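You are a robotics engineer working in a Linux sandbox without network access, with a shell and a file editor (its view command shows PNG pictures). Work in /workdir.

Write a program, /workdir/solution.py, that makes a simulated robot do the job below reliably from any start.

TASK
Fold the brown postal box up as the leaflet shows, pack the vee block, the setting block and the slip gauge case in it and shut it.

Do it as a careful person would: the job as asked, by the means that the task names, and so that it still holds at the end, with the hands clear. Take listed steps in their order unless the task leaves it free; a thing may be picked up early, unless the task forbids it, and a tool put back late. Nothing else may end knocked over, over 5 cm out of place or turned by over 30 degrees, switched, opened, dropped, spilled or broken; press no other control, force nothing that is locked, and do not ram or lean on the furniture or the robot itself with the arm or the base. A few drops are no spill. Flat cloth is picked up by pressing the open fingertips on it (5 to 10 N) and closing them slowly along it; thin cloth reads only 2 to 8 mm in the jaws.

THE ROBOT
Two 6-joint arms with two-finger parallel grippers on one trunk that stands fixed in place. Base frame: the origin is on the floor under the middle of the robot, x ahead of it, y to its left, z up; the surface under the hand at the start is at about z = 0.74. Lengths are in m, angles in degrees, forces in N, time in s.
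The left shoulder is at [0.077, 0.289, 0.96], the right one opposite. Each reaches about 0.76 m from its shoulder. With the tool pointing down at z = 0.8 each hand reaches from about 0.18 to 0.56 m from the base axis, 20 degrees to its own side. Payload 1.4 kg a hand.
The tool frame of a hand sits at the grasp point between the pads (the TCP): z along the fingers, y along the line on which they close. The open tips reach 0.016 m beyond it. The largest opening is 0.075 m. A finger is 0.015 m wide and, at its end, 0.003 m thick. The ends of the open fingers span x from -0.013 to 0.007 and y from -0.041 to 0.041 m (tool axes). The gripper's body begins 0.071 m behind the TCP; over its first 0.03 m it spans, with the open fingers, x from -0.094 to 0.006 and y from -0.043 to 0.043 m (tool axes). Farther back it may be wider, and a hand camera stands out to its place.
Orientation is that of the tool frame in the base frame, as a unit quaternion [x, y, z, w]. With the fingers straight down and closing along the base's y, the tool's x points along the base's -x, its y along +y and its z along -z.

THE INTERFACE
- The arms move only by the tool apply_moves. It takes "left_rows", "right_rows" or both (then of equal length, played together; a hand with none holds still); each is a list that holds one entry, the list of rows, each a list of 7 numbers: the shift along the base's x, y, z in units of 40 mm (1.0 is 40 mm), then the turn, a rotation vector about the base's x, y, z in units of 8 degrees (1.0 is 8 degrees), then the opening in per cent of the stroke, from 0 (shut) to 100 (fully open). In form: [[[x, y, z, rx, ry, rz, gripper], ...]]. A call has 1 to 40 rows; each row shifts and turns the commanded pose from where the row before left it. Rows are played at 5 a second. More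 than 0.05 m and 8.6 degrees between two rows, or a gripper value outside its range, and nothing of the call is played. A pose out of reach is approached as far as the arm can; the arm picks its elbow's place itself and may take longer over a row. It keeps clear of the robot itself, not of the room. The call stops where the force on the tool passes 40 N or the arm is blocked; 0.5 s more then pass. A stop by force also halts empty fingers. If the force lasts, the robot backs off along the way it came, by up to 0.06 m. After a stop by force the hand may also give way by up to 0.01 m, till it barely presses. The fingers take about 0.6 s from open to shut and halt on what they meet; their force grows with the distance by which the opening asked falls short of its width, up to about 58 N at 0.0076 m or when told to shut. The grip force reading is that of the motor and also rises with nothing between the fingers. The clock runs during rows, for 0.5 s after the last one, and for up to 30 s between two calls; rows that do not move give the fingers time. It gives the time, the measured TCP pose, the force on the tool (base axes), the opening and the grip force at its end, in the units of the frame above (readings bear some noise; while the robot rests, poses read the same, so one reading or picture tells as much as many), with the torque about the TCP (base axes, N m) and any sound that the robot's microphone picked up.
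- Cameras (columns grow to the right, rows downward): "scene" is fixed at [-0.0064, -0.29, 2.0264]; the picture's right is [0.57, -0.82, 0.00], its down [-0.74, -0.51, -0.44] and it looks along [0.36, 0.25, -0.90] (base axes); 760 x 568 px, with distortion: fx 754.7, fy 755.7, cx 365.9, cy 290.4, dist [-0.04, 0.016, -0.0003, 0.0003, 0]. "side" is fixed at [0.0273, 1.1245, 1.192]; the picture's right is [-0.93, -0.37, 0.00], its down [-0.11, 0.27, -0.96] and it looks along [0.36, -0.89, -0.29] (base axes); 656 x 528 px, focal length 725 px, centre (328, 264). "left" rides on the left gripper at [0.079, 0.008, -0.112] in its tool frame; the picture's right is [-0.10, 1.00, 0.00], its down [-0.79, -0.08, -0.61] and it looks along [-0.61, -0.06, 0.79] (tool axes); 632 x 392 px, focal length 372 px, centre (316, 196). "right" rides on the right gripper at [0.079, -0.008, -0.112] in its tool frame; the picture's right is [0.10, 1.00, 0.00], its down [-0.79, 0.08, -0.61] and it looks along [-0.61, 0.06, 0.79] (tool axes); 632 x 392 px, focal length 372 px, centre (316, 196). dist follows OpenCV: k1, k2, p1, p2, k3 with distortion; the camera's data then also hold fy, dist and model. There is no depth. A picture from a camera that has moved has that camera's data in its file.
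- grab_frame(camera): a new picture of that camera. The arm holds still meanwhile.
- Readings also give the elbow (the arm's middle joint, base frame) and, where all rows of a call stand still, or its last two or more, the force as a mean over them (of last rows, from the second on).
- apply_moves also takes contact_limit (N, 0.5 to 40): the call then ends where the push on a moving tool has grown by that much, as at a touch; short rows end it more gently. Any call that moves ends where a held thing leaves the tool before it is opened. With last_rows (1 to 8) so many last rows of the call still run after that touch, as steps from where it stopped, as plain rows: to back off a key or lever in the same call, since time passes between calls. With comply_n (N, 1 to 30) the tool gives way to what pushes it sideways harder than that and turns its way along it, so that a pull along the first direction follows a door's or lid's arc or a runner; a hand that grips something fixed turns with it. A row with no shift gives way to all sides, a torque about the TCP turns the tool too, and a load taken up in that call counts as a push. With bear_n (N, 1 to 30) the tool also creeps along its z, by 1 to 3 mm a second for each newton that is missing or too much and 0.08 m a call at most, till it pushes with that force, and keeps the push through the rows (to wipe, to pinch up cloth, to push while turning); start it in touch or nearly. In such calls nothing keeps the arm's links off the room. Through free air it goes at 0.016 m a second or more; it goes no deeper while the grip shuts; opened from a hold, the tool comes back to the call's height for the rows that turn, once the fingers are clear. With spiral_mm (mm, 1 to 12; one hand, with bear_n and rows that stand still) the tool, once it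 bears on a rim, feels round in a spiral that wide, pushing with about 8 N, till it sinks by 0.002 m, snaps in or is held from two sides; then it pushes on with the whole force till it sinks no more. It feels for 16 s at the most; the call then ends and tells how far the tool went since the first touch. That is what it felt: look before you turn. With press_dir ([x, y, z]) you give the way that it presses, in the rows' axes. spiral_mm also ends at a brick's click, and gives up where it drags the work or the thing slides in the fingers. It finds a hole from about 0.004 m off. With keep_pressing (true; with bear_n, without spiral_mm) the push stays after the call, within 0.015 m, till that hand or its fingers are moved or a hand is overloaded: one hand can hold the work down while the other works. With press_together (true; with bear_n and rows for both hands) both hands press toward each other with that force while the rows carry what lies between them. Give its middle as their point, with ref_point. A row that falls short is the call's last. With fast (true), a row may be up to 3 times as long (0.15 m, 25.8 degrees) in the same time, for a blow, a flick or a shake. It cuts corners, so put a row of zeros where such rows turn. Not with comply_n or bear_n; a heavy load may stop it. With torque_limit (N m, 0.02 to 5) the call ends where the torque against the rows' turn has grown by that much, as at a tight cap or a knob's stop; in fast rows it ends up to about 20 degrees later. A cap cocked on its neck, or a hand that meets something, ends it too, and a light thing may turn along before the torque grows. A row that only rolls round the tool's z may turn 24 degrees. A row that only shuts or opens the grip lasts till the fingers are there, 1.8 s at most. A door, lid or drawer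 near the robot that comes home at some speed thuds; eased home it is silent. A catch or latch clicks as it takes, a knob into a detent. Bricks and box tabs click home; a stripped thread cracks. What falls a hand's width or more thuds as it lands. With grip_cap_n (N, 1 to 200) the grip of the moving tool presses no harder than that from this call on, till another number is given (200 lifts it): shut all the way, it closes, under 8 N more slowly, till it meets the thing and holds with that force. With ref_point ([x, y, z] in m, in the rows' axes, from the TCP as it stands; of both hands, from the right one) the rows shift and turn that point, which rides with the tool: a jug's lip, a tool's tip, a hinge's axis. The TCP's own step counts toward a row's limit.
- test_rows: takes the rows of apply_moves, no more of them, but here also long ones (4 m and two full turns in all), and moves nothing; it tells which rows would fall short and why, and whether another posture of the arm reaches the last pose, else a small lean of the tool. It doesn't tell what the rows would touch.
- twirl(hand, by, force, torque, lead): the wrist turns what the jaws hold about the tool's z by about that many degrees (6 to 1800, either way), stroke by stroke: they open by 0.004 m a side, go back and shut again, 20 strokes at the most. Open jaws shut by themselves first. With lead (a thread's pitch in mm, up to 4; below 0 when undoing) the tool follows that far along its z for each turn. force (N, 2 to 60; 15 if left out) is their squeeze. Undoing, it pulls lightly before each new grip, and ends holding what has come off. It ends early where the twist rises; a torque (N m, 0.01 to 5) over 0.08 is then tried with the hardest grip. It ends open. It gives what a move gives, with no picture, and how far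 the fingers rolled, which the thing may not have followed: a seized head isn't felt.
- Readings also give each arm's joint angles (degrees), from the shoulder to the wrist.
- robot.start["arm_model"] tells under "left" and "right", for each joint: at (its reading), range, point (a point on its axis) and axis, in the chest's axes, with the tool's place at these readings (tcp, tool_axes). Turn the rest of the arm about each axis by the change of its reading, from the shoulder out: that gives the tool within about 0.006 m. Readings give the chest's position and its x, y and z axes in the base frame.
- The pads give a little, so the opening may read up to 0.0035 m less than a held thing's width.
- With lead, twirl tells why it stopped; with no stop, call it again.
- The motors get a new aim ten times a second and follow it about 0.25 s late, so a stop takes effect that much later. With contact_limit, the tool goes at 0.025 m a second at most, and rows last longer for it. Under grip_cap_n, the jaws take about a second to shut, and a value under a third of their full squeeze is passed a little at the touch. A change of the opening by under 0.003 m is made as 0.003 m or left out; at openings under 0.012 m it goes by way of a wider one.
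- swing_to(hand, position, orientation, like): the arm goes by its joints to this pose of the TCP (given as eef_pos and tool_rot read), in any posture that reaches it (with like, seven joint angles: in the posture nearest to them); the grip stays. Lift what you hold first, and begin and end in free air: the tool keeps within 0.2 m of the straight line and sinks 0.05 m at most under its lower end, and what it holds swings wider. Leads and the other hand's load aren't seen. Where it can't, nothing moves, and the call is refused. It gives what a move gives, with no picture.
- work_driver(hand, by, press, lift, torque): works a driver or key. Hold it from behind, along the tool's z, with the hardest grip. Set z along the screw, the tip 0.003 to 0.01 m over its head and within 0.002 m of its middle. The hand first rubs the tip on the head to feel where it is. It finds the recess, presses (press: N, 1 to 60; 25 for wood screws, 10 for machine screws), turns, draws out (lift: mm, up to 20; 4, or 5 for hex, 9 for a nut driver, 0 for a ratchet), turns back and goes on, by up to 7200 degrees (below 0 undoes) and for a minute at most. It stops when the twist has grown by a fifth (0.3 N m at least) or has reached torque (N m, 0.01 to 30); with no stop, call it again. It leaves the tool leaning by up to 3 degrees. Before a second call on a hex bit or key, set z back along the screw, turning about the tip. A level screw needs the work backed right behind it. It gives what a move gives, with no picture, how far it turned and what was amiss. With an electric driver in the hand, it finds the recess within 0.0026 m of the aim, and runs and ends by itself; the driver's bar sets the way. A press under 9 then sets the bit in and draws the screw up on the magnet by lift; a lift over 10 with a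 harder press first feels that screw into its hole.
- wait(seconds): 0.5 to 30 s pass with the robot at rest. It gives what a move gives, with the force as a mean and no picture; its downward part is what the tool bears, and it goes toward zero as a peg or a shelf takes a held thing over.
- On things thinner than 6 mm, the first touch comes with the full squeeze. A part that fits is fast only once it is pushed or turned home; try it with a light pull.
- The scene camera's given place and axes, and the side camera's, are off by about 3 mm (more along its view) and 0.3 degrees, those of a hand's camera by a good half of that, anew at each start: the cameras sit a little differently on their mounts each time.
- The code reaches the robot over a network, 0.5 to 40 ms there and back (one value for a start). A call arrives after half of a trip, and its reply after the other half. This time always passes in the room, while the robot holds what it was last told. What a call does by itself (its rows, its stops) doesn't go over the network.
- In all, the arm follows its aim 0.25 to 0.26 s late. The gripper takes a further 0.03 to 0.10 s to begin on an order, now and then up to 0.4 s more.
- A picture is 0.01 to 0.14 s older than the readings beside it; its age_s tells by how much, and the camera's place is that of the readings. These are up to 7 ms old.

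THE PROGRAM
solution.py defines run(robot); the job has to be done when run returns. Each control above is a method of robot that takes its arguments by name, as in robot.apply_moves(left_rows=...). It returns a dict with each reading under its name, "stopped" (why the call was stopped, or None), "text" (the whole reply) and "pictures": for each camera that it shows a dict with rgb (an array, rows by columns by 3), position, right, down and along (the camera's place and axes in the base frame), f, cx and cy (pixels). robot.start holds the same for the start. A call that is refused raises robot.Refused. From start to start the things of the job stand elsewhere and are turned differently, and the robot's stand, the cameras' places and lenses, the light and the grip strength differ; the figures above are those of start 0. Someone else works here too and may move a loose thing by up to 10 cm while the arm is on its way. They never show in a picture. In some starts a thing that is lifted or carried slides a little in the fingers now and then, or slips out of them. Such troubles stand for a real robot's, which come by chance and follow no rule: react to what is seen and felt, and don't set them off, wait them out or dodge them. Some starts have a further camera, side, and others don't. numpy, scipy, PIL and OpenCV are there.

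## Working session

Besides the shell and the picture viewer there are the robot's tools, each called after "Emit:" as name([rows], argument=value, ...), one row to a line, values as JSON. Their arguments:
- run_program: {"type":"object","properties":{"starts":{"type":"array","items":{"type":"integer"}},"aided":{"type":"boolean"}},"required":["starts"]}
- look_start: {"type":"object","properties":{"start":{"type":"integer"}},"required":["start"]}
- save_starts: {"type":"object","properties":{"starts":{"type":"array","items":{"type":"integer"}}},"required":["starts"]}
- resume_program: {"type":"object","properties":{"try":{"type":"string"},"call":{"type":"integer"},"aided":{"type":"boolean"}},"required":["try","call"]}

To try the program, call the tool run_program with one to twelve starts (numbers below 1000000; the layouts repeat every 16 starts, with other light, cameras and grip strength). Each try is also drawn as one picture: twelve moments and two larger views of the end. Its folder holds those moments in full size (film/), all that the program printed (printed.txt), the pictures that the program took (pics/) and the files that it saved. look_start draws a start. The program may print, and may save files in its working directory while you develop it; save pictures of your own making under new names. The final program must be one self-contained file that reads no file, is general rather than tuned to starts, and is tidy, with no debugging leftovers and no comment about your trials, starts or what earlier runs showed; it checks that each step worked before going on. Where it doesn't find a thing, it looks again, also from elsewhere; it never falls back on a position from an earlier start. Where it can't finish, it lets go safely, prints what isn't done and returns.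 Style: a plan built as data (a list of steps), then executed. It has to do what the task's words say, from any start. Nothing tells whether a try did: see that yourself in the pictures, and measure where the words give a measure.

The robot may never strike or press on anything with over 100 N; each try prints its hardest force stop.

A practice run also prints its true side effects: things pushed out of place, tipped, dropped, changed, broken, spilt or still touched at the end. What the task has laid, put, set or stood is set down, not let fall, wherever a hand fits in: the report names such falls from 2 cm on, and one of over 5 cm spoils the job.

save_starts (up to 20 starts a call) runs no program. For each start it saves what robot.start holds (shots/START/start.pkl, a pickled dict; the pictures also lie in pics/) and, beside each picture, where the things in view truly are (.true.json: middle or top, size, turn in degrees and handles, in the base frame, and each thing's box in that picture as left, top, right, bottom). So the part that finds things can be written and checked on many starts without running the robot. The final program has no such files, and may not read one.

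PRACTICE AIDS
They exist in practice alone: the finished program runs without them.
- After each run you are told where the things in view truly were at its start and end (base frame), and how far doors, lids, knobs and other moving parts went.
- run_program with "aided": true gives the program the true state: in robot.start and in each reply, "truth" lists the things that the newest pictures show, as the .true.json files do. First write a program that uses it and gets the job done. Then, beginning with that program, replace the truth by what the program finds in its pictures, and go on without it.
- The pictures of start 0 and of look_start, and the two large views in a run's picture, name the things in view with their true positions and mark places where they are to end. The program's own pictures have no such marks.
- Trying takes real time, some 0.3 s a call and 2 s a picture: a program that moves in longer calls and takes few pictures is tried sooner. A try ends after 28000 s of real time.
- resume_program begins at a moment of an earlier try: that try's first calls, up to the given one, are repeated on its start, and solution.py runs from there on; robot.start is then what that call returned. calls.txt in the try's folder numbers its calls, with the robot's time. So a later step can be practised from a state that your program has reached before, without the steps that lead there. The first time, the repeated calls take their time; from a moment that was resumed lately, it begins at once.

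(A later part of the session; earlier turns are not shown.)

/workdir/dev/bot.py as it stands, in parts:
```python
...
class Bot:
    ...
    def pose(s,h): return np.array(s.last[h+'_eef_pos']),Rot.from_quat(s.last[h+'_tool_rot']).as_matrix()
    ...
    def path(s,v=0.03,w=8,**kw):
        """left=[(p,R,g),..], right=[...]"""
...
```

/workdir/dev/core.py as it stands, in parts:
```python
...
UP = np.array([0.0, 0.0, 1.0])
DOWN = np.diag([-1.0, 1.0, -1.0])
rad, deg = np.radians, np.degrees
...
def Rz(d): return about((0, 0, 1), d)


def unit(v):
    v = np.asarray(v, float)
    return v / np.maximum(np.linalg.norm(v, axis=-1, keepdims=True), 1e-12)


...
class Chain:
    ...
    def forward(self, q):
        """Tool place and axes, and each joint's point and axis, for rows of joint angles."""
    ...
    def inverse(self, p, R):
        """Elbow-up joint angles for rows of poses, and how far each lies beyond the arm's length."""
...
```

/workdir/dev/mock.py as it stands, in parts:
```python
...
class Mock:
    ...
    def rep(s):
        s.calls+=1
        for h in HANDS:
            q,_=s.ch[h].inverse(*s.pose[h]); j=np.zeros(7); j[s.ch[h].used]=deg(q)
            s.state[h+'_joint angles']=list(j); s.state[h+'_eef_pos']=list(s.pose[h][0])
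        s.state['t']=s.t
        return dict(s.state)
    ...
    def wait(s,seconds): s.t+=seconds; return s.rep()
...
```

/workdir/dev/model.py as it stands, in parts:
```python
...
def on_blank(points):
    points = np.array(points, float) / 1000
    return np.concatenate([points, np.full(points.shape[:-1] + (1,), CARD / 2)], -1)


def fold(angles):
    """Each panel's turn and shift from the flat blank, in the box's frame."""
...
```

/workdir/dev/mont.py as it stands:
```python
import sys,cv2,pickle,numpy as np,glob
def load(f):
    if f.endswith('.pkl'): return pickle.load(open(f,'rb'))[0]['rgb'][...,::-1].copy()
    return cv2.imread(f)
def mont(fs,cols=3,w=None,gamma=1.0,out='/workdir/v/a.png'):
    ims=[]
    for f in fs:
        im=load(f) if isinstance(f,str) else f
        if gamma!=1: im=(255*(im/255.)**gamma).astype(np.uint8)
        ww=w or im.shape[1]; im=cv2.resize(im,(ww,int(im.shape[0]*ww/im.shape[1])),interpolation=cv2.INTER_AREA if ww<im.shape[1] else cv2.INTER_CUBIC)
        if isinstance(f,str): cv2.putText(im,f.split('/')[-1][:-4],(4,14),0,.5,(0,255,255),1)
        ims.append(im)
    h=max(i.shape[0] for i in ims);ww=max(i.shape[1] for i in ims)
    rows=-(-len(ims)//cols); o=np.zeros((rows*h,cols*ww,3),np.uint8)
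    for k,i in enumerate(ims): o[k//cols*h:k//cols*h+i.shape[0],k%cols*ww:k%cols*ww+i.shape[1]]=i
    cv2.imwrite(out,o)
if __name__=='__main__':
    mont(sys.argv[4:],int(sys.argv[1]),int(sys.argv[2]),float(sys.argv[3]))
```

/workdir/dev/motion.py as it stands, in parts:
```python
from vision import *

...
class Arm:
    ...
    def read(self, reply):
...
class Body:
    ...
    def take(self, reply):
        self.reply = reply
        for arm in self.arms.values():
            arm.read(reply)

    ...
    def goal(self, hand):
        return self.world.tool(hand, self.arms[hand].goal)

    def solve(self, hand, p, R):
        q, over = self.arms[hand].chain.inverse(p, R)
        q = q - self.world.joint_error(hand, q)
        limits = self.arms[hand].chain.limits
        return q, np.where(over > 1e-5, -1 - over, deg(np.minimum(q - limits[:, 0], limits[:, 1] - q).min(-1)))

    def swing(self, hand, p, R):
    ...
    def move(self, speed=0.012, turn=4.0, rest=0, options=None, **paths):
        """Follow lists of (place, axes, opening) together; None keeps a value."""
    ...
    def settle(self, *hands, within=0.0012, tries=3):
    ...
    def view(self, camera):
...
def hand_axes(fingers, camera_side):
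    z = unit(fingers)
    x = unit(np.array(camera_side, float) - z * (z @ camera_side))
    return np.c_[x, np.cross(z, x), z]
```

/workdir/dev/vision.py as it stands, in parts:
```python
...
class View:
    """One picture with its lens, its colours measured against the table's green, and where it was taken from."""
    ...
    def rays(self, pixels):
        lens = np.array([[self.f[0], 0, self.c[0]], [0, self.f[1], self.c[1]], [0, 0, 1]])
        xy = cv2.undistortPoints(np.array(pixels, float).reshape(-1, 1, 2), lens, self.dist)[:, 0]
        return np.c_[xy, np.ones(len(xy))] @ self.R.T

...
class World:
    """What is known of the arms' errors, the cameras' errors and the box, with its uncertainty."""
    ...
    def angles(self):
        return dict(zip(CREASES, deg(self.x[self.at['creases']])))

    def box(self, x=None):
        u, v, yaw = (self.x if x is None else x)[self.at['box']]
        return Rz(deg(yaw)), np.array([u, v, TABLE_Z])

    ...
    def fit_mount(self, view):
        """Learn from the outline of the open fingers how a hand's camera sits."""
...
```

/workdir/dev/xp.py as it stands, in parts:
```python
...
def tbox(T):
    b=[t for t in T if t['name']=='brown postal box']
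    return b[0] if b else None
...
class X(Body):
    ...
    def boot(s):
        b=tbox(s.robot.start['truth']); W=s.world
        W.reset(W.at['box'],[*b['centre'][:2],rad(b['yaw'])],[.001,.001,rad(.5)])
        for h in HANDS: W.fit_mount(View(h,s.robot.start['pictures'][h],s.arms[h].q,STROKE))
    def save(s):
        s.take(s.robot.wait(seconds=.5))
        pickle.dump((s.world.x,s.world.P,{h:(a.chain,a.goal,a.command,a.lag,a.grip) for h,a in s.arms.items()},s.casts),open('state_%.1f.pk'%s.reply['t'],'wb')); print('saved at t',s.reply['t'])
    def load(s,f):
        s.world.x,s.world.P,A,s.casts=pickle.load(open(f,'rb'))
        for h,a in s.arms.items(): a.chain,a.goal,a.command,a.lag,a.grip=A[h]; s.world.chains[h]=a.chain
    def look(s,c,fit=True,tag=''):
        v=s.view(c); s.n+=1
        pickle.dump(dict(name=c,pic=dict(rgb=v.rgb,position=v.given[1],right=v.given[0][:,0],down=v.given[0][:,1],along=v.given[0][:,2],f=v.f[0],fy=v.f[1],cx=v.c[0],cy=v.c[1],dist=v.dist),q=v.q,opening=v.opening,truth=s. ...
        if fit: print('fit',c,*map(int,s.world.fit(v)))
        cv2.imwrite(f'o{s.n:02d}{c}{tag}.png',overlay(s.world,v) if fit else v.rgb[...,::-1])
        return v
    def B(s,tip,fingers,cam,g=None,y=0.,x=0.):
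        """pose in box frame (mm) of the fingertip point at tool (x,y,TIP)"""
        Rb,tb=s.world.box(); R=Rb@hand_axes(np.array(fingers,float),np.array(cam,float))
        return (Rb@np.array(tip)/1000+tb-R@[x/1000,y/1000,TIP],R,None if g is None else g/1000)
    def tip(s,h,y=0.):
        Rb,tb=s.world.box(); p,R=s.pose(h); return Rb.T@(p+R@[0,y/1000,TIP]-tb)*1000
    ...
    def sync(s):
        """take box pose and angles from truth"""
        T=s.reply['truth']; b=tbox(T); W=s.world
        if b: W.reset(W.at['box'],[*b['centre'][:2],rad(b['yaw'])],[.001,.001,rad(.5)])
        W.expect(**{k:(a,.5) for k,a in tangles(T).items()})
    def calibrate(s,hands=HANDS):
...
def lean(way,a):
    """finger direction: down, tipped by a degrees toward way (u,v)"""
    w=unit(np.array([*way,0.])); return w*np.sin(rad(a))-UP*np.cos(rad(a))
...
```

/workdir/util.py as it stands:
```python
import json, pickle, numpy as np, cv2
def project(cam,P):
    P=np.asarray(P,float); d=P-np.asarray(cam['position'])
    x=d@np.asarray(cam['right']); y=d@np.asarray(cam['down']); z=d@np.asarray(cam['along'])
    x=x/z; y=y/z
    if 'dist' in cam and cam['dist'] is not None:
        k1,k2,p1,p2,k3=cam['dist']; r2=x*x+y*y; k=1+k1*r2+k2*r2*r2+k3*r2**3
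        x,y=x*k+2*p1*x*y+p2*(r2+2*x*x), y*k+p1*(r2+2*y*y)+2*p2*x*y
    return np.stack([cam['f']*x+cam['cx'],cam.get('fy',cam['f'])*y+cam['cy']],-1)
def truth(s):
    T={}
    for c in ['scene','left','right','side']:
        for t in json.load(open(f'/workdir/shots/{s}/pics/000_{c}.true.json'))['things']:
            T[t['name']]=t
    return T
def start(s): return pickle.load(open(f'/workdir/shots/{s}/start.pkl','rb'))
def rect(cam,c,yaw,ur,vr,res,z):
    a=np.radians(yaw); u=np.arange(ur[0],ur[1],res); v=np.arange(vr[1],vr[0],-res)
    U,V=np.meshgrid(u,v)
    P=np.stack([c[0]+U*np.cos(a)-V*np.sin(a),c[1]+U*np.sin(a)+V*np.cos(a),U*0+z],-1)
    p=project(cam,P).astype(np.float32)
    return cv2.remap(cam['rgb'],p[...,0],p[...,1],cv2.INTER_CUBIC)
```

```bash
cd /workdir && grep -n wait runs/012_start12/calls.txt; cat >> dev/xp.py <<'E'
def resume(robot,f,n=12):
    S=pickle.load(open(f'/workdir/shots/{n}/start.pkl','rb'))
    for k in ('arm_model','chest position'): robot.start.setdefault(k,S[k])
    b=X(robot); b.load('/workdir/runs/'+f); b.view('scene'); return b
def pry3(b,h,hinge,n,L,cam,ths,th0=0,cap=14,press=28,gap=5,romax=35,turn=3,under=None,g0=75):
    n=np.array([*n,0.]); hinge=np.array([*hinge,0.]); cam=np.array([*cam,0.])
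    sy=-np.sign(hand_axes(-UP,cam)[:,1]@n)
    P=lambda s,z,roll,g,gc=None:b.B(hinge+n*s+UP*z,lean(n[:2],roll),cam,g if gc is None else gc,y=sy*g/2)
    def st(t):
        g=b.arms[h].opening*500; B=b.tip(h,-sy*g)-hinge; A=b.tip(h,sy*g)-hinge
        print(t,'B %.1f %.1f A %.1f %.1f'%(B@n,B[2],A@n,A[2]),'ff',b.reply[h+'_finger_force'],'Fz',b.arms[h].force[2],end=' '); b.st('')
    s0=L+gap-g0; r0=-deg(3.3/g0)
    b.move(speed=.025,turn=7,**{h:[P(s0,70,r0,g0)]}); b.move(rest=1,**{h:[P(s0,16,r0,g0)]}); b.settle(h)
    b.move(speed=.004,rest=1,**{h:[P(s0,-press,r0,g0)]})
    b.move(rest=4,options=dict(grip_cap_n=cap),**{h:[P(s0,-press,r0,g0-gap,0)]}); st('close')
    corner=lambda t:np.array([L*np.cos(rad(t))+1.5*np.sin(rad(t)),1.5+L*np.sin(rad(t))-1.5*np.cos(rad(t))])
    sA=(b.tip(h,sy*b.arms[h].opening*500)-hinge)@n; d=b.arms[h].opening*1000-corner(th0)[0]; hh=corner(th0)[1]
    for i,th in enumerate(ths):
        e=corner(th)+[d,-3]; roll=min(romax,deg(np.arctan2(e[1],e[0])-np.arcsin(hh/np.linalg.norm(e)))); g=e@[np.cos(rad(roll)),np.sin(rad(roll))]
        b.move(turn=turn,options=dict(grip_cap_n=200 if under else cap+.1*(i+1)),**{h:[P(sA,-press,roll,g,g-under if under else 0)]})
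        st(f'th {th} roll {roll:.0f} g {g:.0f}/{b.arms[h].opening*1000:.0f}')
        if b.arms[h].opening*1000<g-15: break
    g=b.arms[h].opening*1000
    b.move(rest=3,**{h:[P(sA,0,roll,min(75,g+8))]})
    b.move(rest=1,**{h:[P(sA,8,roll,75)]})
    b.move(**{h:[(b.goal(h)[0]+[0,0,.06],None,None)]}); b.st('released'); b.sync()
E
cat > solution.py <<'E'
import sys; sys.path.insert(0,'/workdir/dev')
from xp import *
def run(robot):
    b=resume(robot,'012_start12/state_22.5.pk')
    h='left'
    b.move(speed=.025,turn=7,left=[b.B((0,20,60),-UP,(0,-1,0),75),b.B((0,20,20),-UP,(0,-1,0),75)])
    b.move(speed=.004,rest=1,left=[b.B((0,20,-3),-UP,(0,-1,0))]); b.st('press',h)
    b.move(speed=.006,rest=1,left=[b.B((40,30,-3),-UP,(0,-1,0))]); b.st('drag',h)
    b.move(speed=.006,rest=1,left=[b.B((40,30,-3),-UP,Rz(-12)@(0,-1,0))]); b.st('turn',h)
    b.move(rest=1,left=[b.B((40,30,40),-UP,Rz(-12)@(0,-1,0))]); b.st('up',h); b.sync()
    pry3(b,'left',(-81.5,0),(-1,0),38.2,(0,-1),(12,20,28,36,45,55),cap=24,press=32)
    b.swing('left',[.28,.38,.98],DOWN)
    pry3(b,'right',(97,-68.1),(0,-1),49,(1,0),(12,20,30,45),cap=10,press=15)
    pry3(b,'right',(81.5,10),(1,0),38.2,(0,-1),(12,20,28,36,45,55),cap=14,press=28)
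E
python3 dev/mock.py 12
```

```text
17:17 22.5 s wait
40:40 79.0 s wait
up l [290.4 -68.2 109. ] F[-0. -1.  0.] g75 box [-0.  0.  1.] 0 t0 
close B -225.8 2.5 A -285.8 4.6 ff 0.0 Fz 0.2  box [0. 0. 1.] 0 t0 

 ~~~~~~~~~~~~~~~~~~~~~~~~~~~~~~~~~~~~~~~~~~~~~^^^
  File "/workdir/solution.py", line 11, in run
    pry3(b,'left',(-81.5,0),(-1,0),38.2,(0,-1),(12,20,28,36,45,55),cap=24,press=32)
    ~~~~^^^^^^^^^^^^^^^^^^^^^^^^^^^^^^^^^^^^^^^^^^^^^^^^^^^^^^^^^^^^^^^^^^^^^^^^^^^
  File "/workdir/dev/xp.py", line 125, in pry3
    b.move(turn=turn,options=dict(grip_cap_n=200 if under else cap+.1*(i+1)),**{h:[P(sA,-press,roll,g,g-under if under else 0)]})
    ~~~~~~^^^^^^^^^^^^^^^^^^^^^^^^^^^^^^^^^^^^^^^^^^^^^^^^^^^^^^^^^^^^^^^^^^^^^^^^^^^^^^^^^^^^^^^^^^^^^^^^^^^^^^^^^^^^^^^^^^^^^^^
  File "/workdir/dev/motion.py", line 120, in move
    raise RuntimeError(f'{hand} hand out of reach {margin.round(1)} {deg(q[margin.argmin()])}')
RuntimeError: left hand out of reach [61.8 61.7 60.2 58.6 56.8 55.  53.2 51.2 49.1 46.9 44.6 42.2 39.5 36.7 33.6 30.2 26.3 21.4 14.2 -1.  -1.  -1. ] [45.4 90.2 13.1 82.1 90.9 59.7]
```

```bash
cd /workdir && python3 - <<'E'
s=open('dev/xp.py').read()
s=s.replace("b.load('/workdir/runs/'+f); b.view('scene'); return b","""b.load('/workdir/runs/'+f)
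    if type(robot).__name__=='Mock':
        robot.pose={h:a.command for h,a in b.arms.items()}; b.take(robot.rep()); t=tbox(robot.T); t['centre']=[*b.world.x[:2],.741]; t['yaw']=deg(b.world.x[2])
    b.view('scene'); return b""")
open('dev/xp.py','w').write(s)
E
python3 dev/mock.py 12
```

```text
th 30 roll 22 g 58/60 B 38.9 7.0 A -16.8 -15.3 ff 0.1 Fz 0.4  box [0. 0. 1.] 0 t0 
th 45 roll 34 g 57/60 B 32.0 18.0 A -17.4 -16.0 ff 0.1 Fz 0.4  box [0. 0. 1.] 0 t0 

back (most recent call last):
  File "/workdir/dev/mock.py", line 37, in <module>
    with contextlib.redirect_stdout(buf): runpy.run_path('/workdir/solution.py')['run'](m)
                                          ~~~~~~~~~~~~~~~~~~~~~~~~~~~~~~~~~~~~~~~~~~~~~^^^
  File "/workdir/solution.py", line 13, in run
    pry3(b,'right',(97,-68.1),(0,-1),49,(1,0),(12,20,30,45),cap=10,press=15)
    ~~~~^^^^^^^^^^^^^^^^^^^^^^^^^^^^^^^^^^^^^^^^^^^^^^^^^^^^^^^^^^^^^^^^^^^^
  File "/workdir/dev/xp.py", line 134, in pry3
    b.move(**{h:[(b.goal(h)[0]+[0,0,.06],None,None)]}); b.st('released'); b.sync()
    ~~~~~~^^^^^^^^^^^^^^^^^^^^^^^^^^^^^^^^^^^^^^^^^^^^
  File "/workdir/dev/motion.py", line 120, in move
    raise RuntimeError(f'{hand} hand out of reach {margin.round(1)} {deg(q[margin.argmin()])}')
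RuntimeError: right hand out of reach [ 0.1 -1.6 -3.5 -5.4 -7.4] [ 44.8  60.2  53.7  95.4  74.7 -62.6]
```

Emit:
resume_program(try="012_start12", call=17, aided=true)

```text
start 12: the program ran to its end; ended at 91 s after 40 calls; force stops 0; side effects: none; picture: runs/013_start12/film.png
truly, at the start (base frame, m): brown postal box middle [0.358, 0.067, 0.741], turned -76.0 degrees; vee block middle [0.475, -0.219, 0.752], turned 118.0 degrees; brown postal box inside top [0.36, 0.067, 0.743], turned -76.0 degrees; setting block middle [0.633, -0.103, 0.75], turned 36.0 degrees; slip gauge case middle [0.507, -0.126, 0.751], turned 161.0 degrees; brown postal box left front ear middle [0.245, 0.141, 0.741], turned to 0.0 degrees (shut 90.0, open 0.0); brown postal box right front ear middle [0.295, -0.053, 0.741], turned to 0.0 degrees (shut 90.0, open 0.0); brown postal box front wall middle [0.27, 0.044, 0.741], turned to -0.0 degrees (shut 90.0, open 0.0); brown postal box wall top middle [0.249, 0.039, 0.741], turned to -0.0 degrees (shut 90.0, open 0.0); brown postal box inner wall middle [0.227, 0.033, 0.741], turned to 0.0 degrees (shut 90.0, open 0.0); brown postal box left side middle [0.333, 0.164, 0.741], turned to 0.0 degrees (shut 90.0, open 0.0); brown postal box right side middle [0.383, -0.031, 0.741], turned to 0.0 degrees (shut 90.0, open 0.0); brown postal box left back ear middle [0.421, 0.186, 0.741], turned to 0.0 degrees (shut 90.0, open 0.0); brown postal box back wall middle [0.446, 0.089, 0.741], turned to -0.0 degrees (shut 90.0, open 0.0); brown postal box right back ear middle [0.471, -0.008, 0.741], turned to 0.0 degrees (shut 90.0, open 0.0); brown postal box left lid wing middle [0.509, 0.2, 0.741], turned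 to 0.0 degrees (shut 90.0, open 0.0)
truly, at the end (base frame, m): brown postal box middle [0.38, 0.043, 0.742], turned -74.0 degrees; vee block middle [0.475, -0.219, 0.752], turned 118.0 degrees; brown postal box inside top [0.382, 0.043, 0.743], turned -74.0 degrees; setting block middle [0.633, -0.103, 0.75], turned 36.0 degrees; slip gauge case middle [0.507, -0.126, 0.751], turned 161.0 degrees; brown postal box right side middle [0.407, -0.054, 0.742], turned to 0.6 degrees (shut 90.0, open 0.0); brown postal box right back ear middle [0.494, -0.029, 0.742], turned to 0.0 degrees (shut 90.0, open 0.0); brown postal box right front ear middle [0.319, -0.079, 0.742], turned to 0.1 degrees (shut 90.0, open 0.0); brown postal box back wall middle [0.467, 0.068, 0.742], turned to 0.0 degrees (shut 90.0, open 0.0); brown postal box front wall middle [0.293, 0.018, 0.742], turned to 0.0 degrees (shut 90.0, open 0.0); brown postal box wall top middle [0.271, 0.012, 0.742], turned to -0.0 degrees (shut 90.0, open 0.0); brown postal box right lid wing middle [0.577, 0.004, 0.742], turned to 0.0 degrees (shut 90.0, open 0.0); brown postal box inner wall middle [0.25, 0.006, 0.742], turned to -0.0 degrees (shut 90.0, open 0.0); brown postal box lid middle [0.55, 0.091, 0.741], turned to -0.0 degrees (shut 90.0, open 0.0); brown postal box left side middle [0.353, 0.14, 0.742], turned to 2.8 degrees (shut 90.0, open 0.0); brown postal box left back ear middle [0.439, 0.164, 0.742], turned to 0.0 degrees (shut 90.0, open 0.0)
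truly, parts that move: brown postal box left front ear turns from 90 (shut) to 0 (open) degrees: 0 at the start, 0 to 0 on the way, 0 at the end; brown postal box right front ear turns from 90 (shut) to 0 (open) degrees: 0 at the start, 0 to 0.4 on the way, 0.1 at the end; brown postal box front wall turns from 90 (shut) to 0 (open) degrees: -0 at the start, -0 to -0 on the way, 0 at the end; brown postal box wall top turns from 90 (shut) to 0 (open) degrees: -0 at the start, -0 to -0 on the way, -0 at the end; brown postal box inner wall turns from 90 (shut) to 0 (open) degrees: 0 at the start, 0 to 0 on the way, -0 at the end; brown postal box left side turns from 90 (shut) to 0 (open) degrees: 0 at the start, 0 to 8.6 on the way, 2.8 at the end; brown postal box right side turns from 90 (shut) to 0 (open) degrees: 0 at the start, 0 to 5.7 on the way, 0.6 at the end; brown postal box left back ear turns from 90 (shut) to 0 (open) degrees: 0 at the start, 0 to 0 on the way, 0 at the end
press l [ 0.2 17.2  5.3] F[-1. -1.  7.] g75 box [-0.  0.  1.] 0 t0 
drag l [35.4 25.6  6. ] F[-7. -5.  6.] g75 box [28.  7.  1.] 2 t0 
turn l [37.8 24.9  6.5] F[-6. -5.  6.] g75 box [30.  7.  1.] 1 t0 
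up l [41.7 27.8 42. ] F[-1. -1. -2.] g75 box [30.  7.  2.] 1 t0 
close B 38.9 0.9 A -26.1 2.9 ff 21.6 Fz 25.6  box [-3. -0.  1.] 0 t0 
th 12 roll 4 g 65/65 B 38.6 7.0 A -26.0 3.5 ff 19.8 Fz 21.7  box [-3. -0.  1.] 0 t0 s-=9
th 20 roll 9 g 64/15 B 8.4 6.6 A -6.5 4.4 ff 0.0 Fz 20.5  box [-5.  0.  1.] 0 t0 s-=3
released box [-3. -0.  2.] 0 t0 s-=3
close B 50.3 -1.7 A -16.9 0.2 ff 7.8 Fz 14.7  box [-0.  2.  2.] 0 t0 s-=3
th 12 roll 6 g 67/51 B 39.6 6.0 A -11.2 0.6 ff 0.0 Fz 11.4  box [-0.  3.  2.] 0 t0 s-=3
released box [-0.  7.  2.] 0 t0 s-=3
close B 36.8 -3.1 A -24.0 -1.0 ff 8.1 Fz 12.2  box [ 1. -0.  1.] 1 t0 s-=3
th 12 roll 5 g 60/48 B 33.2 3.0 A -14.6 -0.5 ff 0.1 Fz 10.0  box [-3.  1.  1.] 0 t0 s+=6 s-=3
th 20 roll 10 g 60/24 B 14.8 3.9 A -9.4 -0.0 ff 0.0 Fz 10.2  box [0. 1. 1.] 1 t0 s-=3
released box [2. 1. 2.] 1 t0 s-=3
```

```bash
cd /workdir && cat > dev/maps.py <<'E'
import sys; sys.path[:0]=['/workdir','/workdir/dev']
from util import *; from motion import *
ims=[]; res=.003
ys=np.arange(.65,-.5,-res); xs=np.arange(1.0,0,-res); Y,Xx=np.meshgrid(ys,xs)
px=lambda p:(int((.65-p[1])/res),int((1-p[0])/res))
for s in range(16):
    S=start(s); v=View('scene',S['pictures']['scene']); T=truth(s)
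    m=v.project(np.stack([Xx,Y,Xx*0+.74],-1)).astype(np.float32)
    im=(255*(cv2.remap(v.rgb,m[...,0],m[...,1],cv2.INTER_LINEAR)/255.)**.65).astype(np.uint8)[...,::-1].copy()
    b=T['brown postal box']; R=Rz(b['yaw'])
    for n in NAMES: cv2.polylines(im,[np.array([px(R@p+b['centre']) for p in on_blank(PANELS[n][2])])],True,(0,255,255),1)
    for y in (.3,-.3): cv2.circle(im,px((.06,y)),int(.49/res),(255,0,0),1)
    cv2.putText(im,f"{s} yaw {b['yaw']:.0f}",(4,16),0,.6,(0,0,255),2); ims.append(im)
cv2.imwrite('v/a.png',np.vstack([np.hstack(ims[i:i+4]) for i in range(0,16,4)]))
E
python3 dev/maps.py
```

```text
(no output)
```

View /workdir/v/a.png

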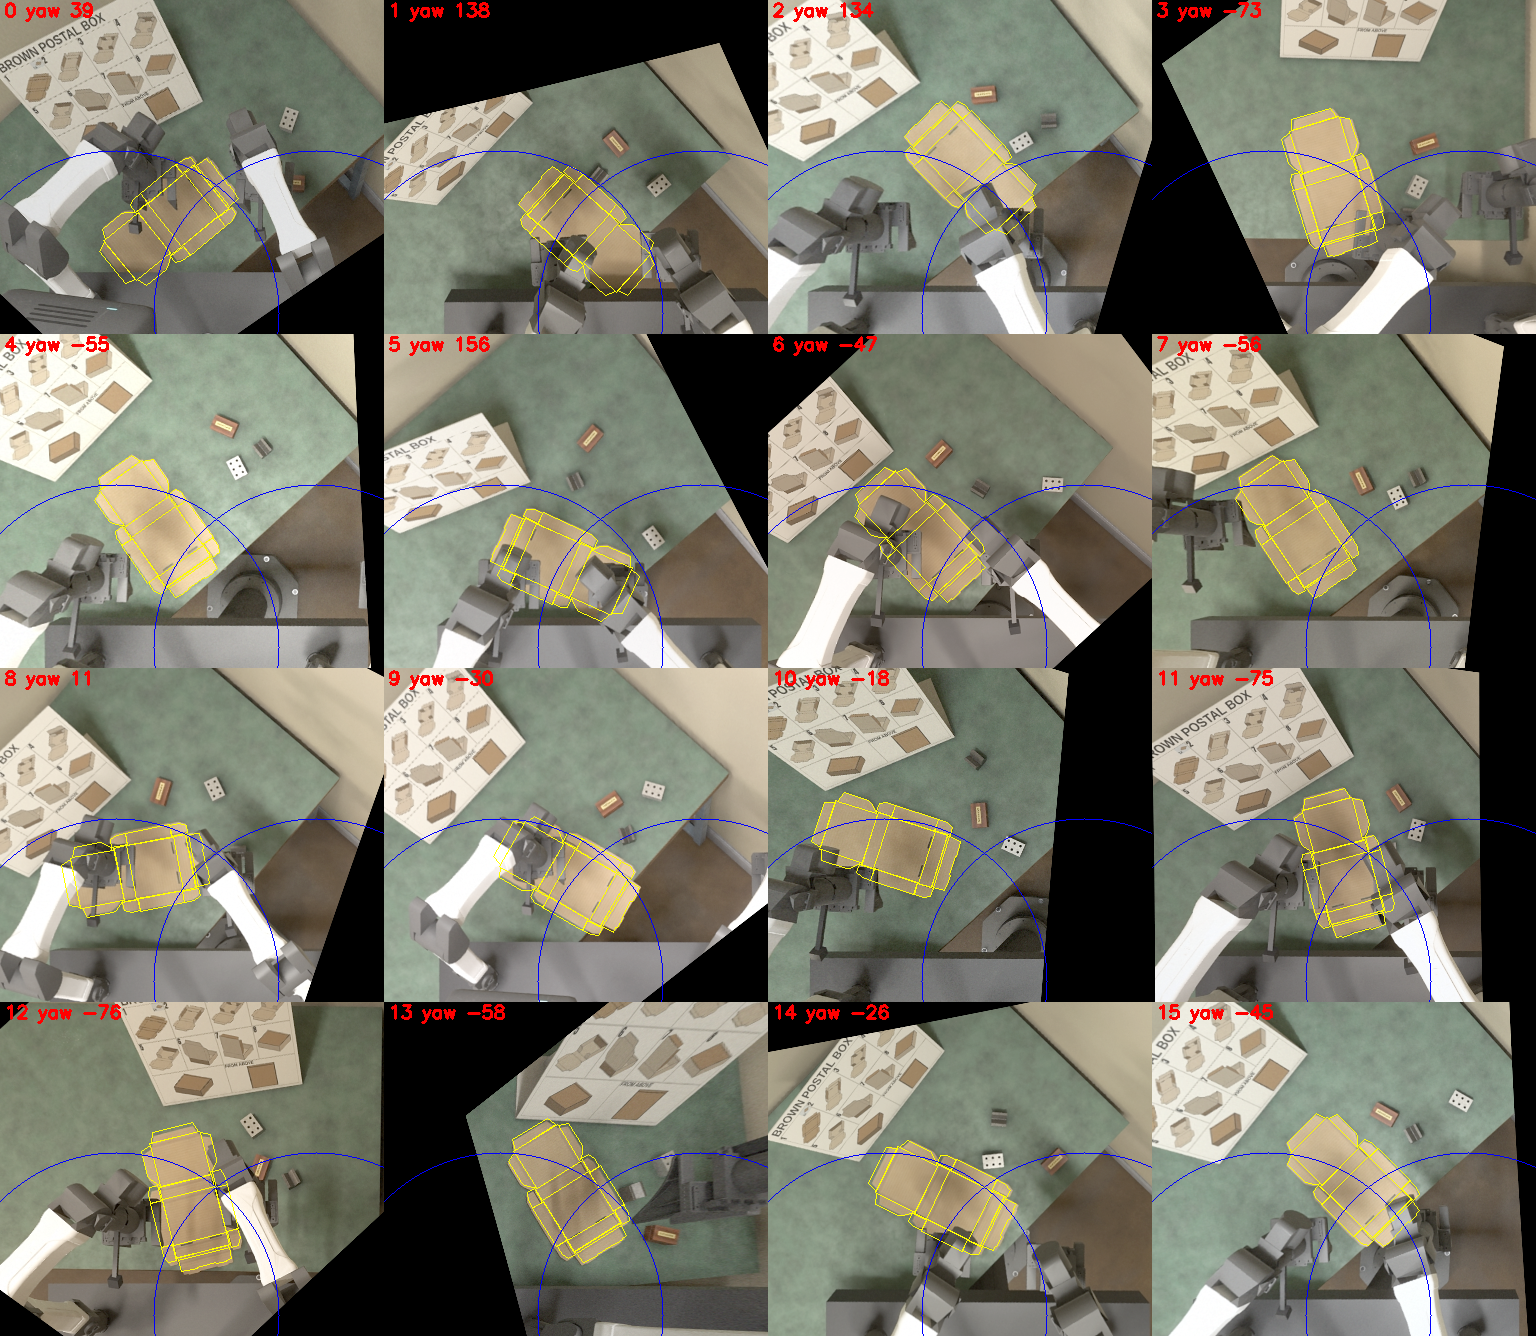

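```bash
cd /workdir
python3 -c "
from util import *
for s in range(16): print(s,[ (t['centre'][:2],t['yaw']) for k,t in truth(s).items() if k in ('brown postal box','vee block','setting block','slip gauge case')])"
cat >> dev/xp.py <<'E'
def G(b,name,s,along,pitch,cs,g,angles,y=0.,lift=0.,off=0.):
    """pinch on panel: tip s mm from its hinge, 'along' mm from hinge middle; pitch in plane; cs camera side along hinge"""
    a,c=on_blank(PANELS[name][1]); w=unit(c-a); n=np.cross(UP,w)
    R,t=fold({**b.world.angles(),**angles})[name]
    f=-n*np.cos(rad(pitch))+w*np.sin(rad(pitch))
    p=(a+c)/2+(n*s+w*along+UP*off)/1000
    return b.B((R@p+t)*1000+UP*lift,R@f,R@w*cs,g)
def path(b,h,*poses,**k): return b.move(**{h:list(poses)},**k)
def up(pose,dz,g=None): return (pose[0]+UP*dz/1000,pose[1],pose[2] if g is None else g/1000)
def sh(b,pose,d): return (pose[0]+b.world.box()[0]@np.array(d)/1000,pose[1],pose[2])
E
cat > solution.py <<'E'
import sys; sys.path.insert(0,'/workdir/dev')
from xp import *
def run(robot):
    b=X(robot); b.boot(); b.calibrate(('right','left'))
    b.swing('left',[.28,.38,.98],DOWN); b.look('scene'); b.save()
    F=lambda v,z,g=0:b.B((0,v,z),lean((0,1),65),(1,0,0),g)
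    b.swing('right',*F(-180,60)[:2])
    path(b,'right',F(-175,-18),F(-135,-18),F(-135,30),rest=1); b.st('lift','right')
    S=lambda a,g,off=0,lift=0:G(b,'side-',14,0,0,-1 if 0 else CS,g,{'side-':a},off=off,lift=lift)
    CS=-1
    s0=S(35,50,22)
    b.swing('left',*sh(b,s0,(-40,0,60))[:2])
    path(b,'left',sh(b,s0,(-40,0,0)),rest=1); b.settle('left'); b.look('left',False); b.look('side',False); b.look('scene',False)
    path(b,'left',s0,rest=1,speed=.008); b.st('in','left')
    path(b,'left',S(35,0),rest=3,speed=.005,options=dict(grip_cap_n=30)); b.st('shut','left')
    path(b,'right',F(-135,-15),F(-180,-15),F(-180,60)); b.st('off','left')
    for a in (50,70,90):
        path(b,'left',*[S(x,0) for x in np.linspace(a-15,a,4)],rest=1); b.st(f'a {a} T{b.reply["left_wrist_torque"]}','left')
    b.look('side',False); b.look('scene',False)
    path(b,'left',S(90,45),rest=3); b.st('open','left')
    b.take(robot.wait(seconds=10)); b.st('10s'); b.sync()
    path(b,'left',S(80,40));path(b,'left',S(80,0),rest=3)
    path(b,'left',*[S(x,0) for x in np.linspace(85,105,4)],rest=1); b.st(f'105','left')
    path(b,'left',S(105,45),rest=3); b.st('open','left')
    b.take(robot.wait(seconds=10)); b.st('10s'); b.sync(); b.save()
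E
python3 dev/mock.py 9
```

```text
0 [([0.37, 0.101], 39.0), ([0.513, -0.14], -109.0), ([0.63, -0.214], -19.0), ([0.442, -0.224], 87.0)]
1 [([0.343, 0.082], 138.0), ([0.474, 0.008], 50.0), ([0.447, -0.17], 129.0), ([0.571, -0.044], 41.0)]
2 [([0.536, 0.079], 134.0), ([0.641, -0.194], 4.0), ([0.576, -0.113], 121.0), ([0.718, -0.002], 96.0)]
3 [([0.397, 0.093], -73.0), ([0.354, -0.113], 177.0), ([0.438, -0.135], -26.0), ([0.566, -0.158], -71.0)]
4 [([0.377, 0.148], -55.0), ([0.652, -0.135], -51.0), ([0.594, -0.062], -152.0), ([0.717, -0.023], 67.0)]
5 [([0.327, 0.159], 156.0), ([0.552, 0.074], 115.0), ([0.387, -0.158], -143.0), ([0.68, 0.029], -40.0)]
6 [([0.359, 0.158], -47.0), ([0.534, 0.017], -32.0), ([0.544, -0.197], 86.0), ([0.636, 0.139], 136.0)]
7 [([0.376, 0.185], -56.0), ([0.565, -0.147], -65.0), ([0.505, -0.09], 25.0), ([0.554, 0.016], 26.0)]
8 [([0.4, 0.185], 11.0), ([0.441, -0.069], -178.0), ([0.628, 0.003], -154.0), ([0.62, 0.161], 163.0)]
9 [([0.35, 0.055], -30.0), ([0.491, -0.073], 108.0), ([0.622, -0.153], 74.0), ([0.582, -0.021], 125.0)]
10 [([0.454, 0.24], -18.0), ([0.722, 0.026], 140.0), ([0.466, -0.09], 66.0), ([0.558, 0.012], 5.0)]
11 [([0.358, 0.062], -75.0), ([0.449, -0.068], 95.0), ([0.509, -0.147], 166.0), ([0.603, -0.093], 35.0)]
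12 [([0.358, 0.067], -76.0), ([0.475, -0.219], 118.0), ([0.633, -0.103], 36.0), ([0.507, -0.126], 161.0)]
13 [([0.387, 0.067], -58.0), ([0.435, -0.087], -70.0), ([0.521, -0.191], 27.0), ([0.309, -0.175], -102.0)]
14 [([0.39, 0.076], -26.0), ([0.65, -0.035], -4.0), ([0.526, -0.017], -84.0), ([0.524, -0.2], -46.0)]
15 [([0.428, 0.008], -45.0), ([0.608, -0.138], -61.0), ([0.703, -0.279], 60.0), ([0.664, -0.053], 60.0)]
fit scene 200 200
saved at t 28.700000000000003

", line 37, in <module>
    with contextlib.redirect_stdout(buf): runpy.run_path('/workdir/solution.py')['run'](m)
                                          ~~~~~~~~~~~~~~~~~~~~~~~~~~~~~~~~~~~~~~~~~~~~~^^^
  File "/workdir/solution.py", line 8, in run
    path(b,'right',F(-175,-18),F(-135,-18),F(-135,30),rest=1); b.st('lift','right')
    ~~~~^^^^^^^^^^^^^^^^^^^^^^^^^^^^^^^^^^^^^^^^^^^^^^^^^^^^^
  File "/workdir/dev/xp.py", line 142, in path
    def path(b,h,*poses,**k): return b.move(**{h:list(poses)},**k)
                                     ~~~~~~^^^^^^^^^^^^^^^^^^^^^^^
  File "/workdir/dev/motion.py", line 120, in move
    raise RuntimeError(f'{hand} hand out of reach {margin.round(1)} {deg(q[margin.argmin()])}')
RuntimeError: right hand out of reach [-60.3 -60.4 -60.1 -59.6 -58.9 -58.2 -57.3 -53.  -48.8 -44.6 -40.5 -39.7 -38.6 -36.9 -34.7] [  44.7   87.5  176.7 -148.4   76.2  -96.6]
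```

```bash
cd /workdir && cat > /tmp/a.py <<'E'
import sys; sys.path[:0]=['/workdir','/workdir/dev']
from util import *; from motion import *
c=Arm('right',start(9)).chain
for z in (.75,.80,.90):
  o=[]
  for r in np.arange(.15,.80,.05):
    ps=np.arange(-40,111,2.); R=np.array([Ry(-p)@DOWN for p in ps]); p=c.foot+[r,0,z]-R[:,:,2]*TIP
    q,over=c.inverse(p,R); m=deg(np.minimum(q-c.limits[:,0],c.limits[:,1]-q).min(1)); ok=(over<1e-5)&(m>4)
    o.append(f'{r:.2f}:{ps[ok].min():.0f}..{ps[ok].max():.0f}' if ok.any() else '-')
  print(z,*o)
E
python3 /tmp/a.py; python3 dev/mont.py 3 656 0.6 shots/{3,9,14}/pics/000_side.png
```

```text
0.75 0.15:-40..18 0.20:-40..28 0.25:-40..38 0.30:-36..52 0.35:-26..60 0.40:-18..64 0.45:-8..70 0.50:4..74 0.55:14..80 0.60:26..86 0.65:36..94 0.70:50..110 0.75:68..100
0.8 0.15:-40..26 0.20:-40..34 0.25:-40..42 0.30:-32..52 0.35:-22..66 0.40:-14..70 0.45:-6..74 0.50:4..78 0.55:16..84 0.60:26..90 0.65:38..96 0.70:50..108 0.75:66..108
0.9 0.15:-38..48 0.20:-30..60 0.25:-24..60 0.30:-18..66 0.35:-10..74 0.40:-4..84 0.45:4..86 0.50:12..88 0.55:22..92 0.60:32..98 0.65:44..104 0.70:54..110 0.75:68..110
```

View /workdir/v/a.png

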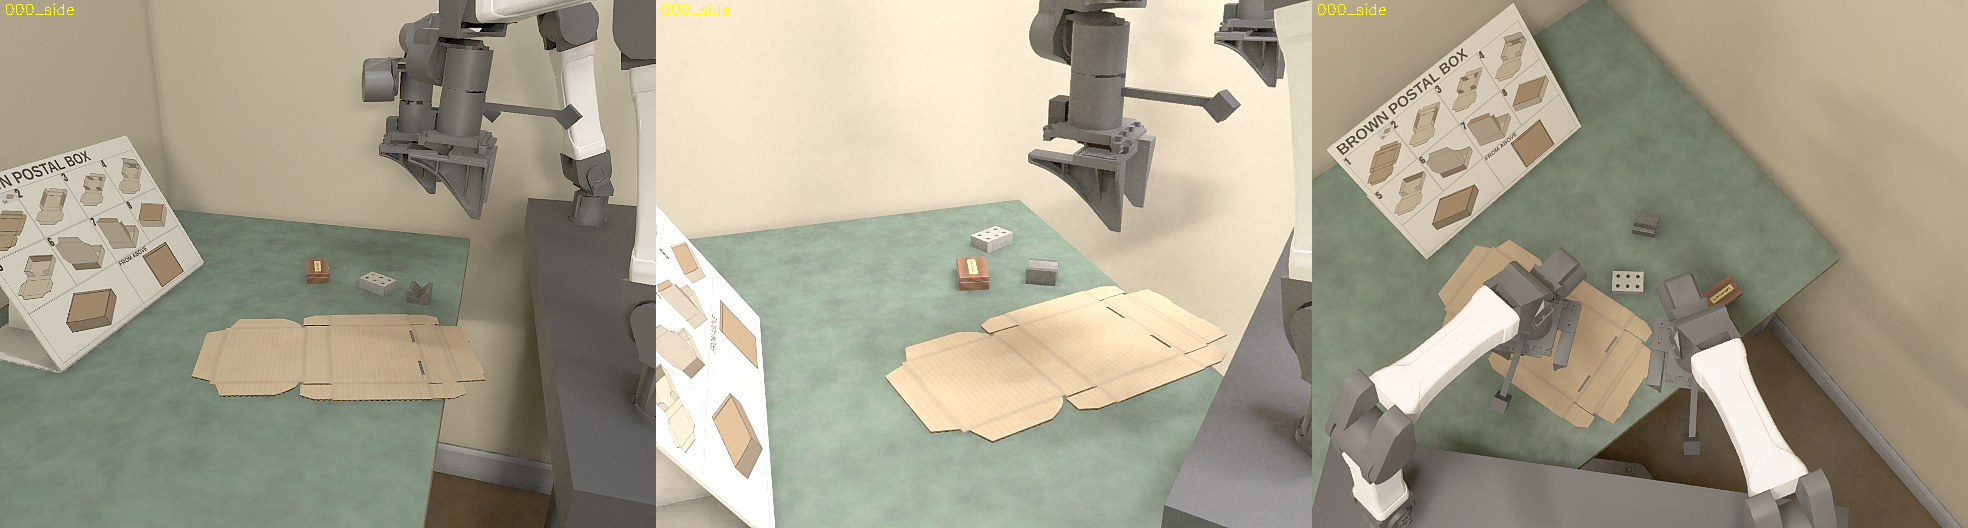

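```bash
cd /workdir && cat > dev/shape.py <<'E'
from vision import *

# Balls that stand for the hand, in mm: tool x, y, z and radius. A finger's y is counted out from its pad.
FINGER_BALLS = np.array([
    [4, 1.4, 14.5, 1.6], [-3.5, 1.4, 14.5, 1.6], [3, 2.5, 3, 3], [-12, 2.5, 3, 3], [2, 4, -11, 4.5], [-20, 4, -11, 4.5],
    [-1, 7, -26, 7.5], [-16, 7, -26, 7.5], [-31, 7, -28, 7.5], [-4, 13, -46, 12], [-26, 13, -46, 12],
    [-48, 11, -44, 11], [-68, 12, -51, 10], [-86, 12, -55, 10], [-6, 16, -62, 13], [-82, 16, -62, 13]]) / 1000
HAND_BALLS = np.array([
    [-44, 0, -90, 33], [-44, 0, -115, 33], [-44, 0, -140, 35], [-44, 0, -166, 40],
    [-18, 30, -72, 19], [-18, -30, -72, 19], [-70, 30, -72, 19], [-70, -30, -72, 19], [-14, 0, -72, 19],
    [-74, 0, -72, 19], [0, 0, -114, 10], [20, 0, -114, 10], [40, 0, -114, 11], [60, 0, -114, 12],
    [83, 0, -117, 24]]) / 1000
CHEST = np.array([[-0.15, -0.40, 0.76], [0.115, 0.40, 0.88]])


def arm_balls(chain, q, opening):
    """Centres and radii of balls that cover an arm, for rows of true joint angles: fingers, hand, wrist, links."""
    p, R, points, axes = chain.forward(q)
    spread = np.broadcast_to(opening, p.shape[:-1])[..., None, None] * np.array([0, 0.5, 0])
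    finger = FINGER_BALLS[:, :3] + spread
    local = np.concatenate([finger, finger * [1, -1, 1], HAND_BALLS[:, :3] + 0 * spread], -2)
    shoulder, elbow, knuckle = points[..., 1, :], points[..., 2, :], points[..., 3, :]
    wrist = p + R @ chain.wrist
    fore = knuckle - elbow
    crook = np.cross(unit(fore), axes[..., 1, :]) * 0.06
    links = [((wrist + knuckle) / 2, 0.04), (knuckle, 0.045), (wrist + unit(points[..., 4, :] - wrist) * 0.055, 0.04),
             (elbow, 0.055), (elbow + 0.2 * fore + 0.8 * crook, 0.042)]
    links += [(elbow + s * fore + (1 - s) * crook, 0.036) for s in (0.35, 0.5, 0.65, 0.8)]
    links += [(shoulder + s * (elbow - shoulder), 0.04) for s in (0.4, 0.7)]
    centres = np.concatenate([p[..., None, :] + local @ np.swapaxes(R, -1, -2), np.stack([c for c, _ in links], -2)], -2)
    return centres, np.r_[FINGER_BALLS[:, 3], FINGER_BALLS[:, 3], HAND_BALLS[:, 3], [r for _, r in links]]
E
sed -i 's/^from vision import \*/from shape import */' dev/motion.py
cat > /tmp/a.py <<'E'
import sys; sys.path[:0]=['/workdir','/workdir/dev']
from util import *; from motion import *; from mont import mont
ims=[]
for s in (3,9,14):
    S=start(s); v=View('side',S['pictures']['side']); im=(255*(v.rgb[...,::-1]/255.)**.6).astype(np.uint8).copy()
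    for h in HANDS:
        a=Arm(h,S); c,r=arm_balls(a.chain,a.q,.075)
        for p,rr,x in zip(v.project(c),r,c): cv2.circle(im,tuple(p.astype(int)),int(max(1,rr*v.f[0]/((x-v.t)@v.R[:,2]))),(0,0,255) if h=='left' else (255,0,0),1)
    C=np.array([[CHEST[i,0],CHEST[j,1],CHEST[k,2]] for i in (0,1) for j in (0,1) for k in (0,1)]); P=v.project(C).astype(int)
    for i in range(8):
        for m in (1,2,4):
            if not i&m: cv2.line(im,tuple(P[i]),tuple(P[i|m]),(0,255,0),1)
    ims.append(im)
mont(ims,3,600)
E
python3 /tmp/a.py
```

```text
(no output)
```

View /workdir/v/a.png

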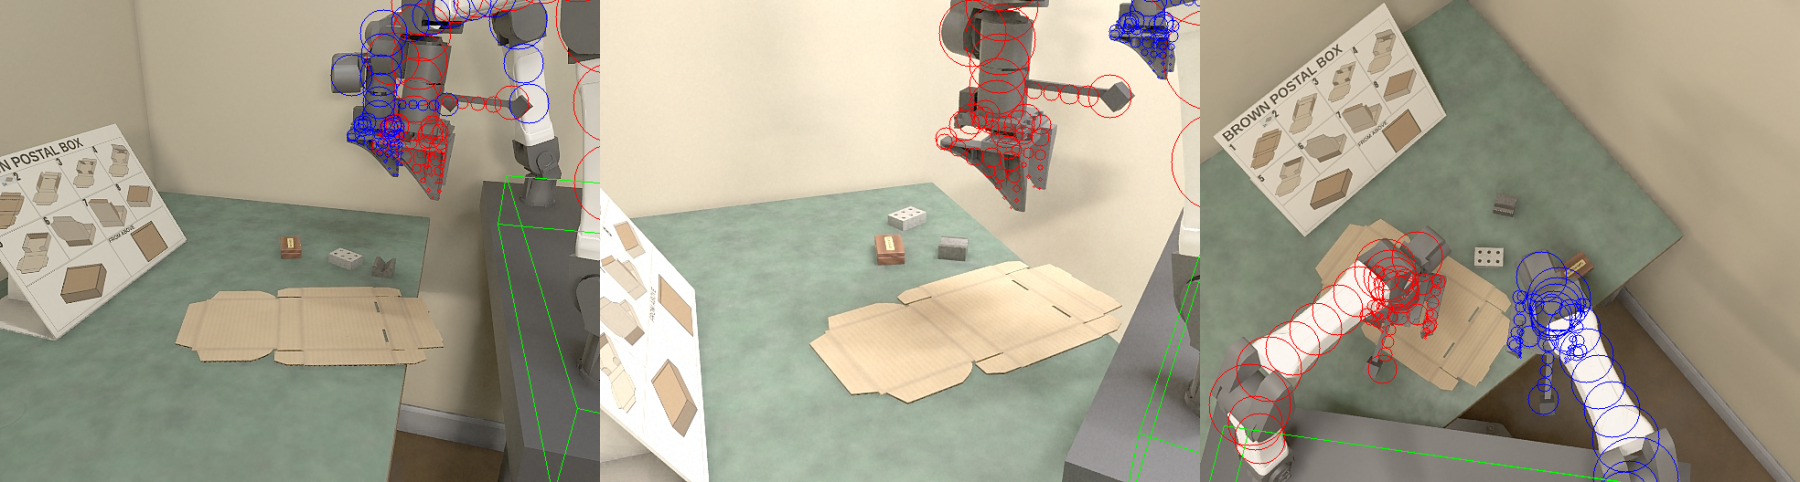

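```bash
cd /workdir && cat > /tmp/a.py <<'E'
import sys; sys.path[:0]=['/workdir','/workdir/dev']
from util import *; from motion import *; from mont import mont
def tri(obs):
    A=np.zeros((3,3));b=np.zeros(3)
    for s,c,px in obs:
        v=View(c,start(s)['pictures'][c]); d=unit(v.rays([px])[0]); M=np.eye(3)-np.outer(d,d); A+=M; b+=M@v.t
    return np.linalg.solve(A,b)
print(tri([(3,'side',(548,486)),(9,'side',(511,505))]))
for s,px in ((3,(548,486)),(3,(527,198)),(9,(511,505)),(14,(140,445)),(14,(380,482))):
    v=View('side',start(s)['pictures']['side']); d=v.rays([px])[0]; print(s,[(v.t+d*(z-v.t[2])/d[2]).round(3).tolist() for z in (.86,.88,.90)])
E
python3 /tmp/a.py; python3 dev/mont.py 4 400 0.6 shots/{0,1,2,4,5,6,7,8}/pics/000_side.png
```

```text
[0.16954062 0.37831578 0.80483742]
3 [[0.183, 0.444, 0.86], [0.187, 0.465, 0.88], [0.192, 0.487, 0.9]]
3 [[0.165, -0.414, 0.86], [0.17, -0.344, 0.88], [0.176, -0.273, 0.9]]
9 [[0.158, 0.434, 0.86], [0.154, 0.456, 0.88], [0.15, 0.478, 0.9]]
14 [[0.174, 0.23, 0.86], [0.174, 0.224, 0.88], [0.173, 0.219, 0.9]]
14 [[0.169, -0.174, 0.86], [0.168, -0.173, 0.88], [0.167, -0.172, 0.9]]
```

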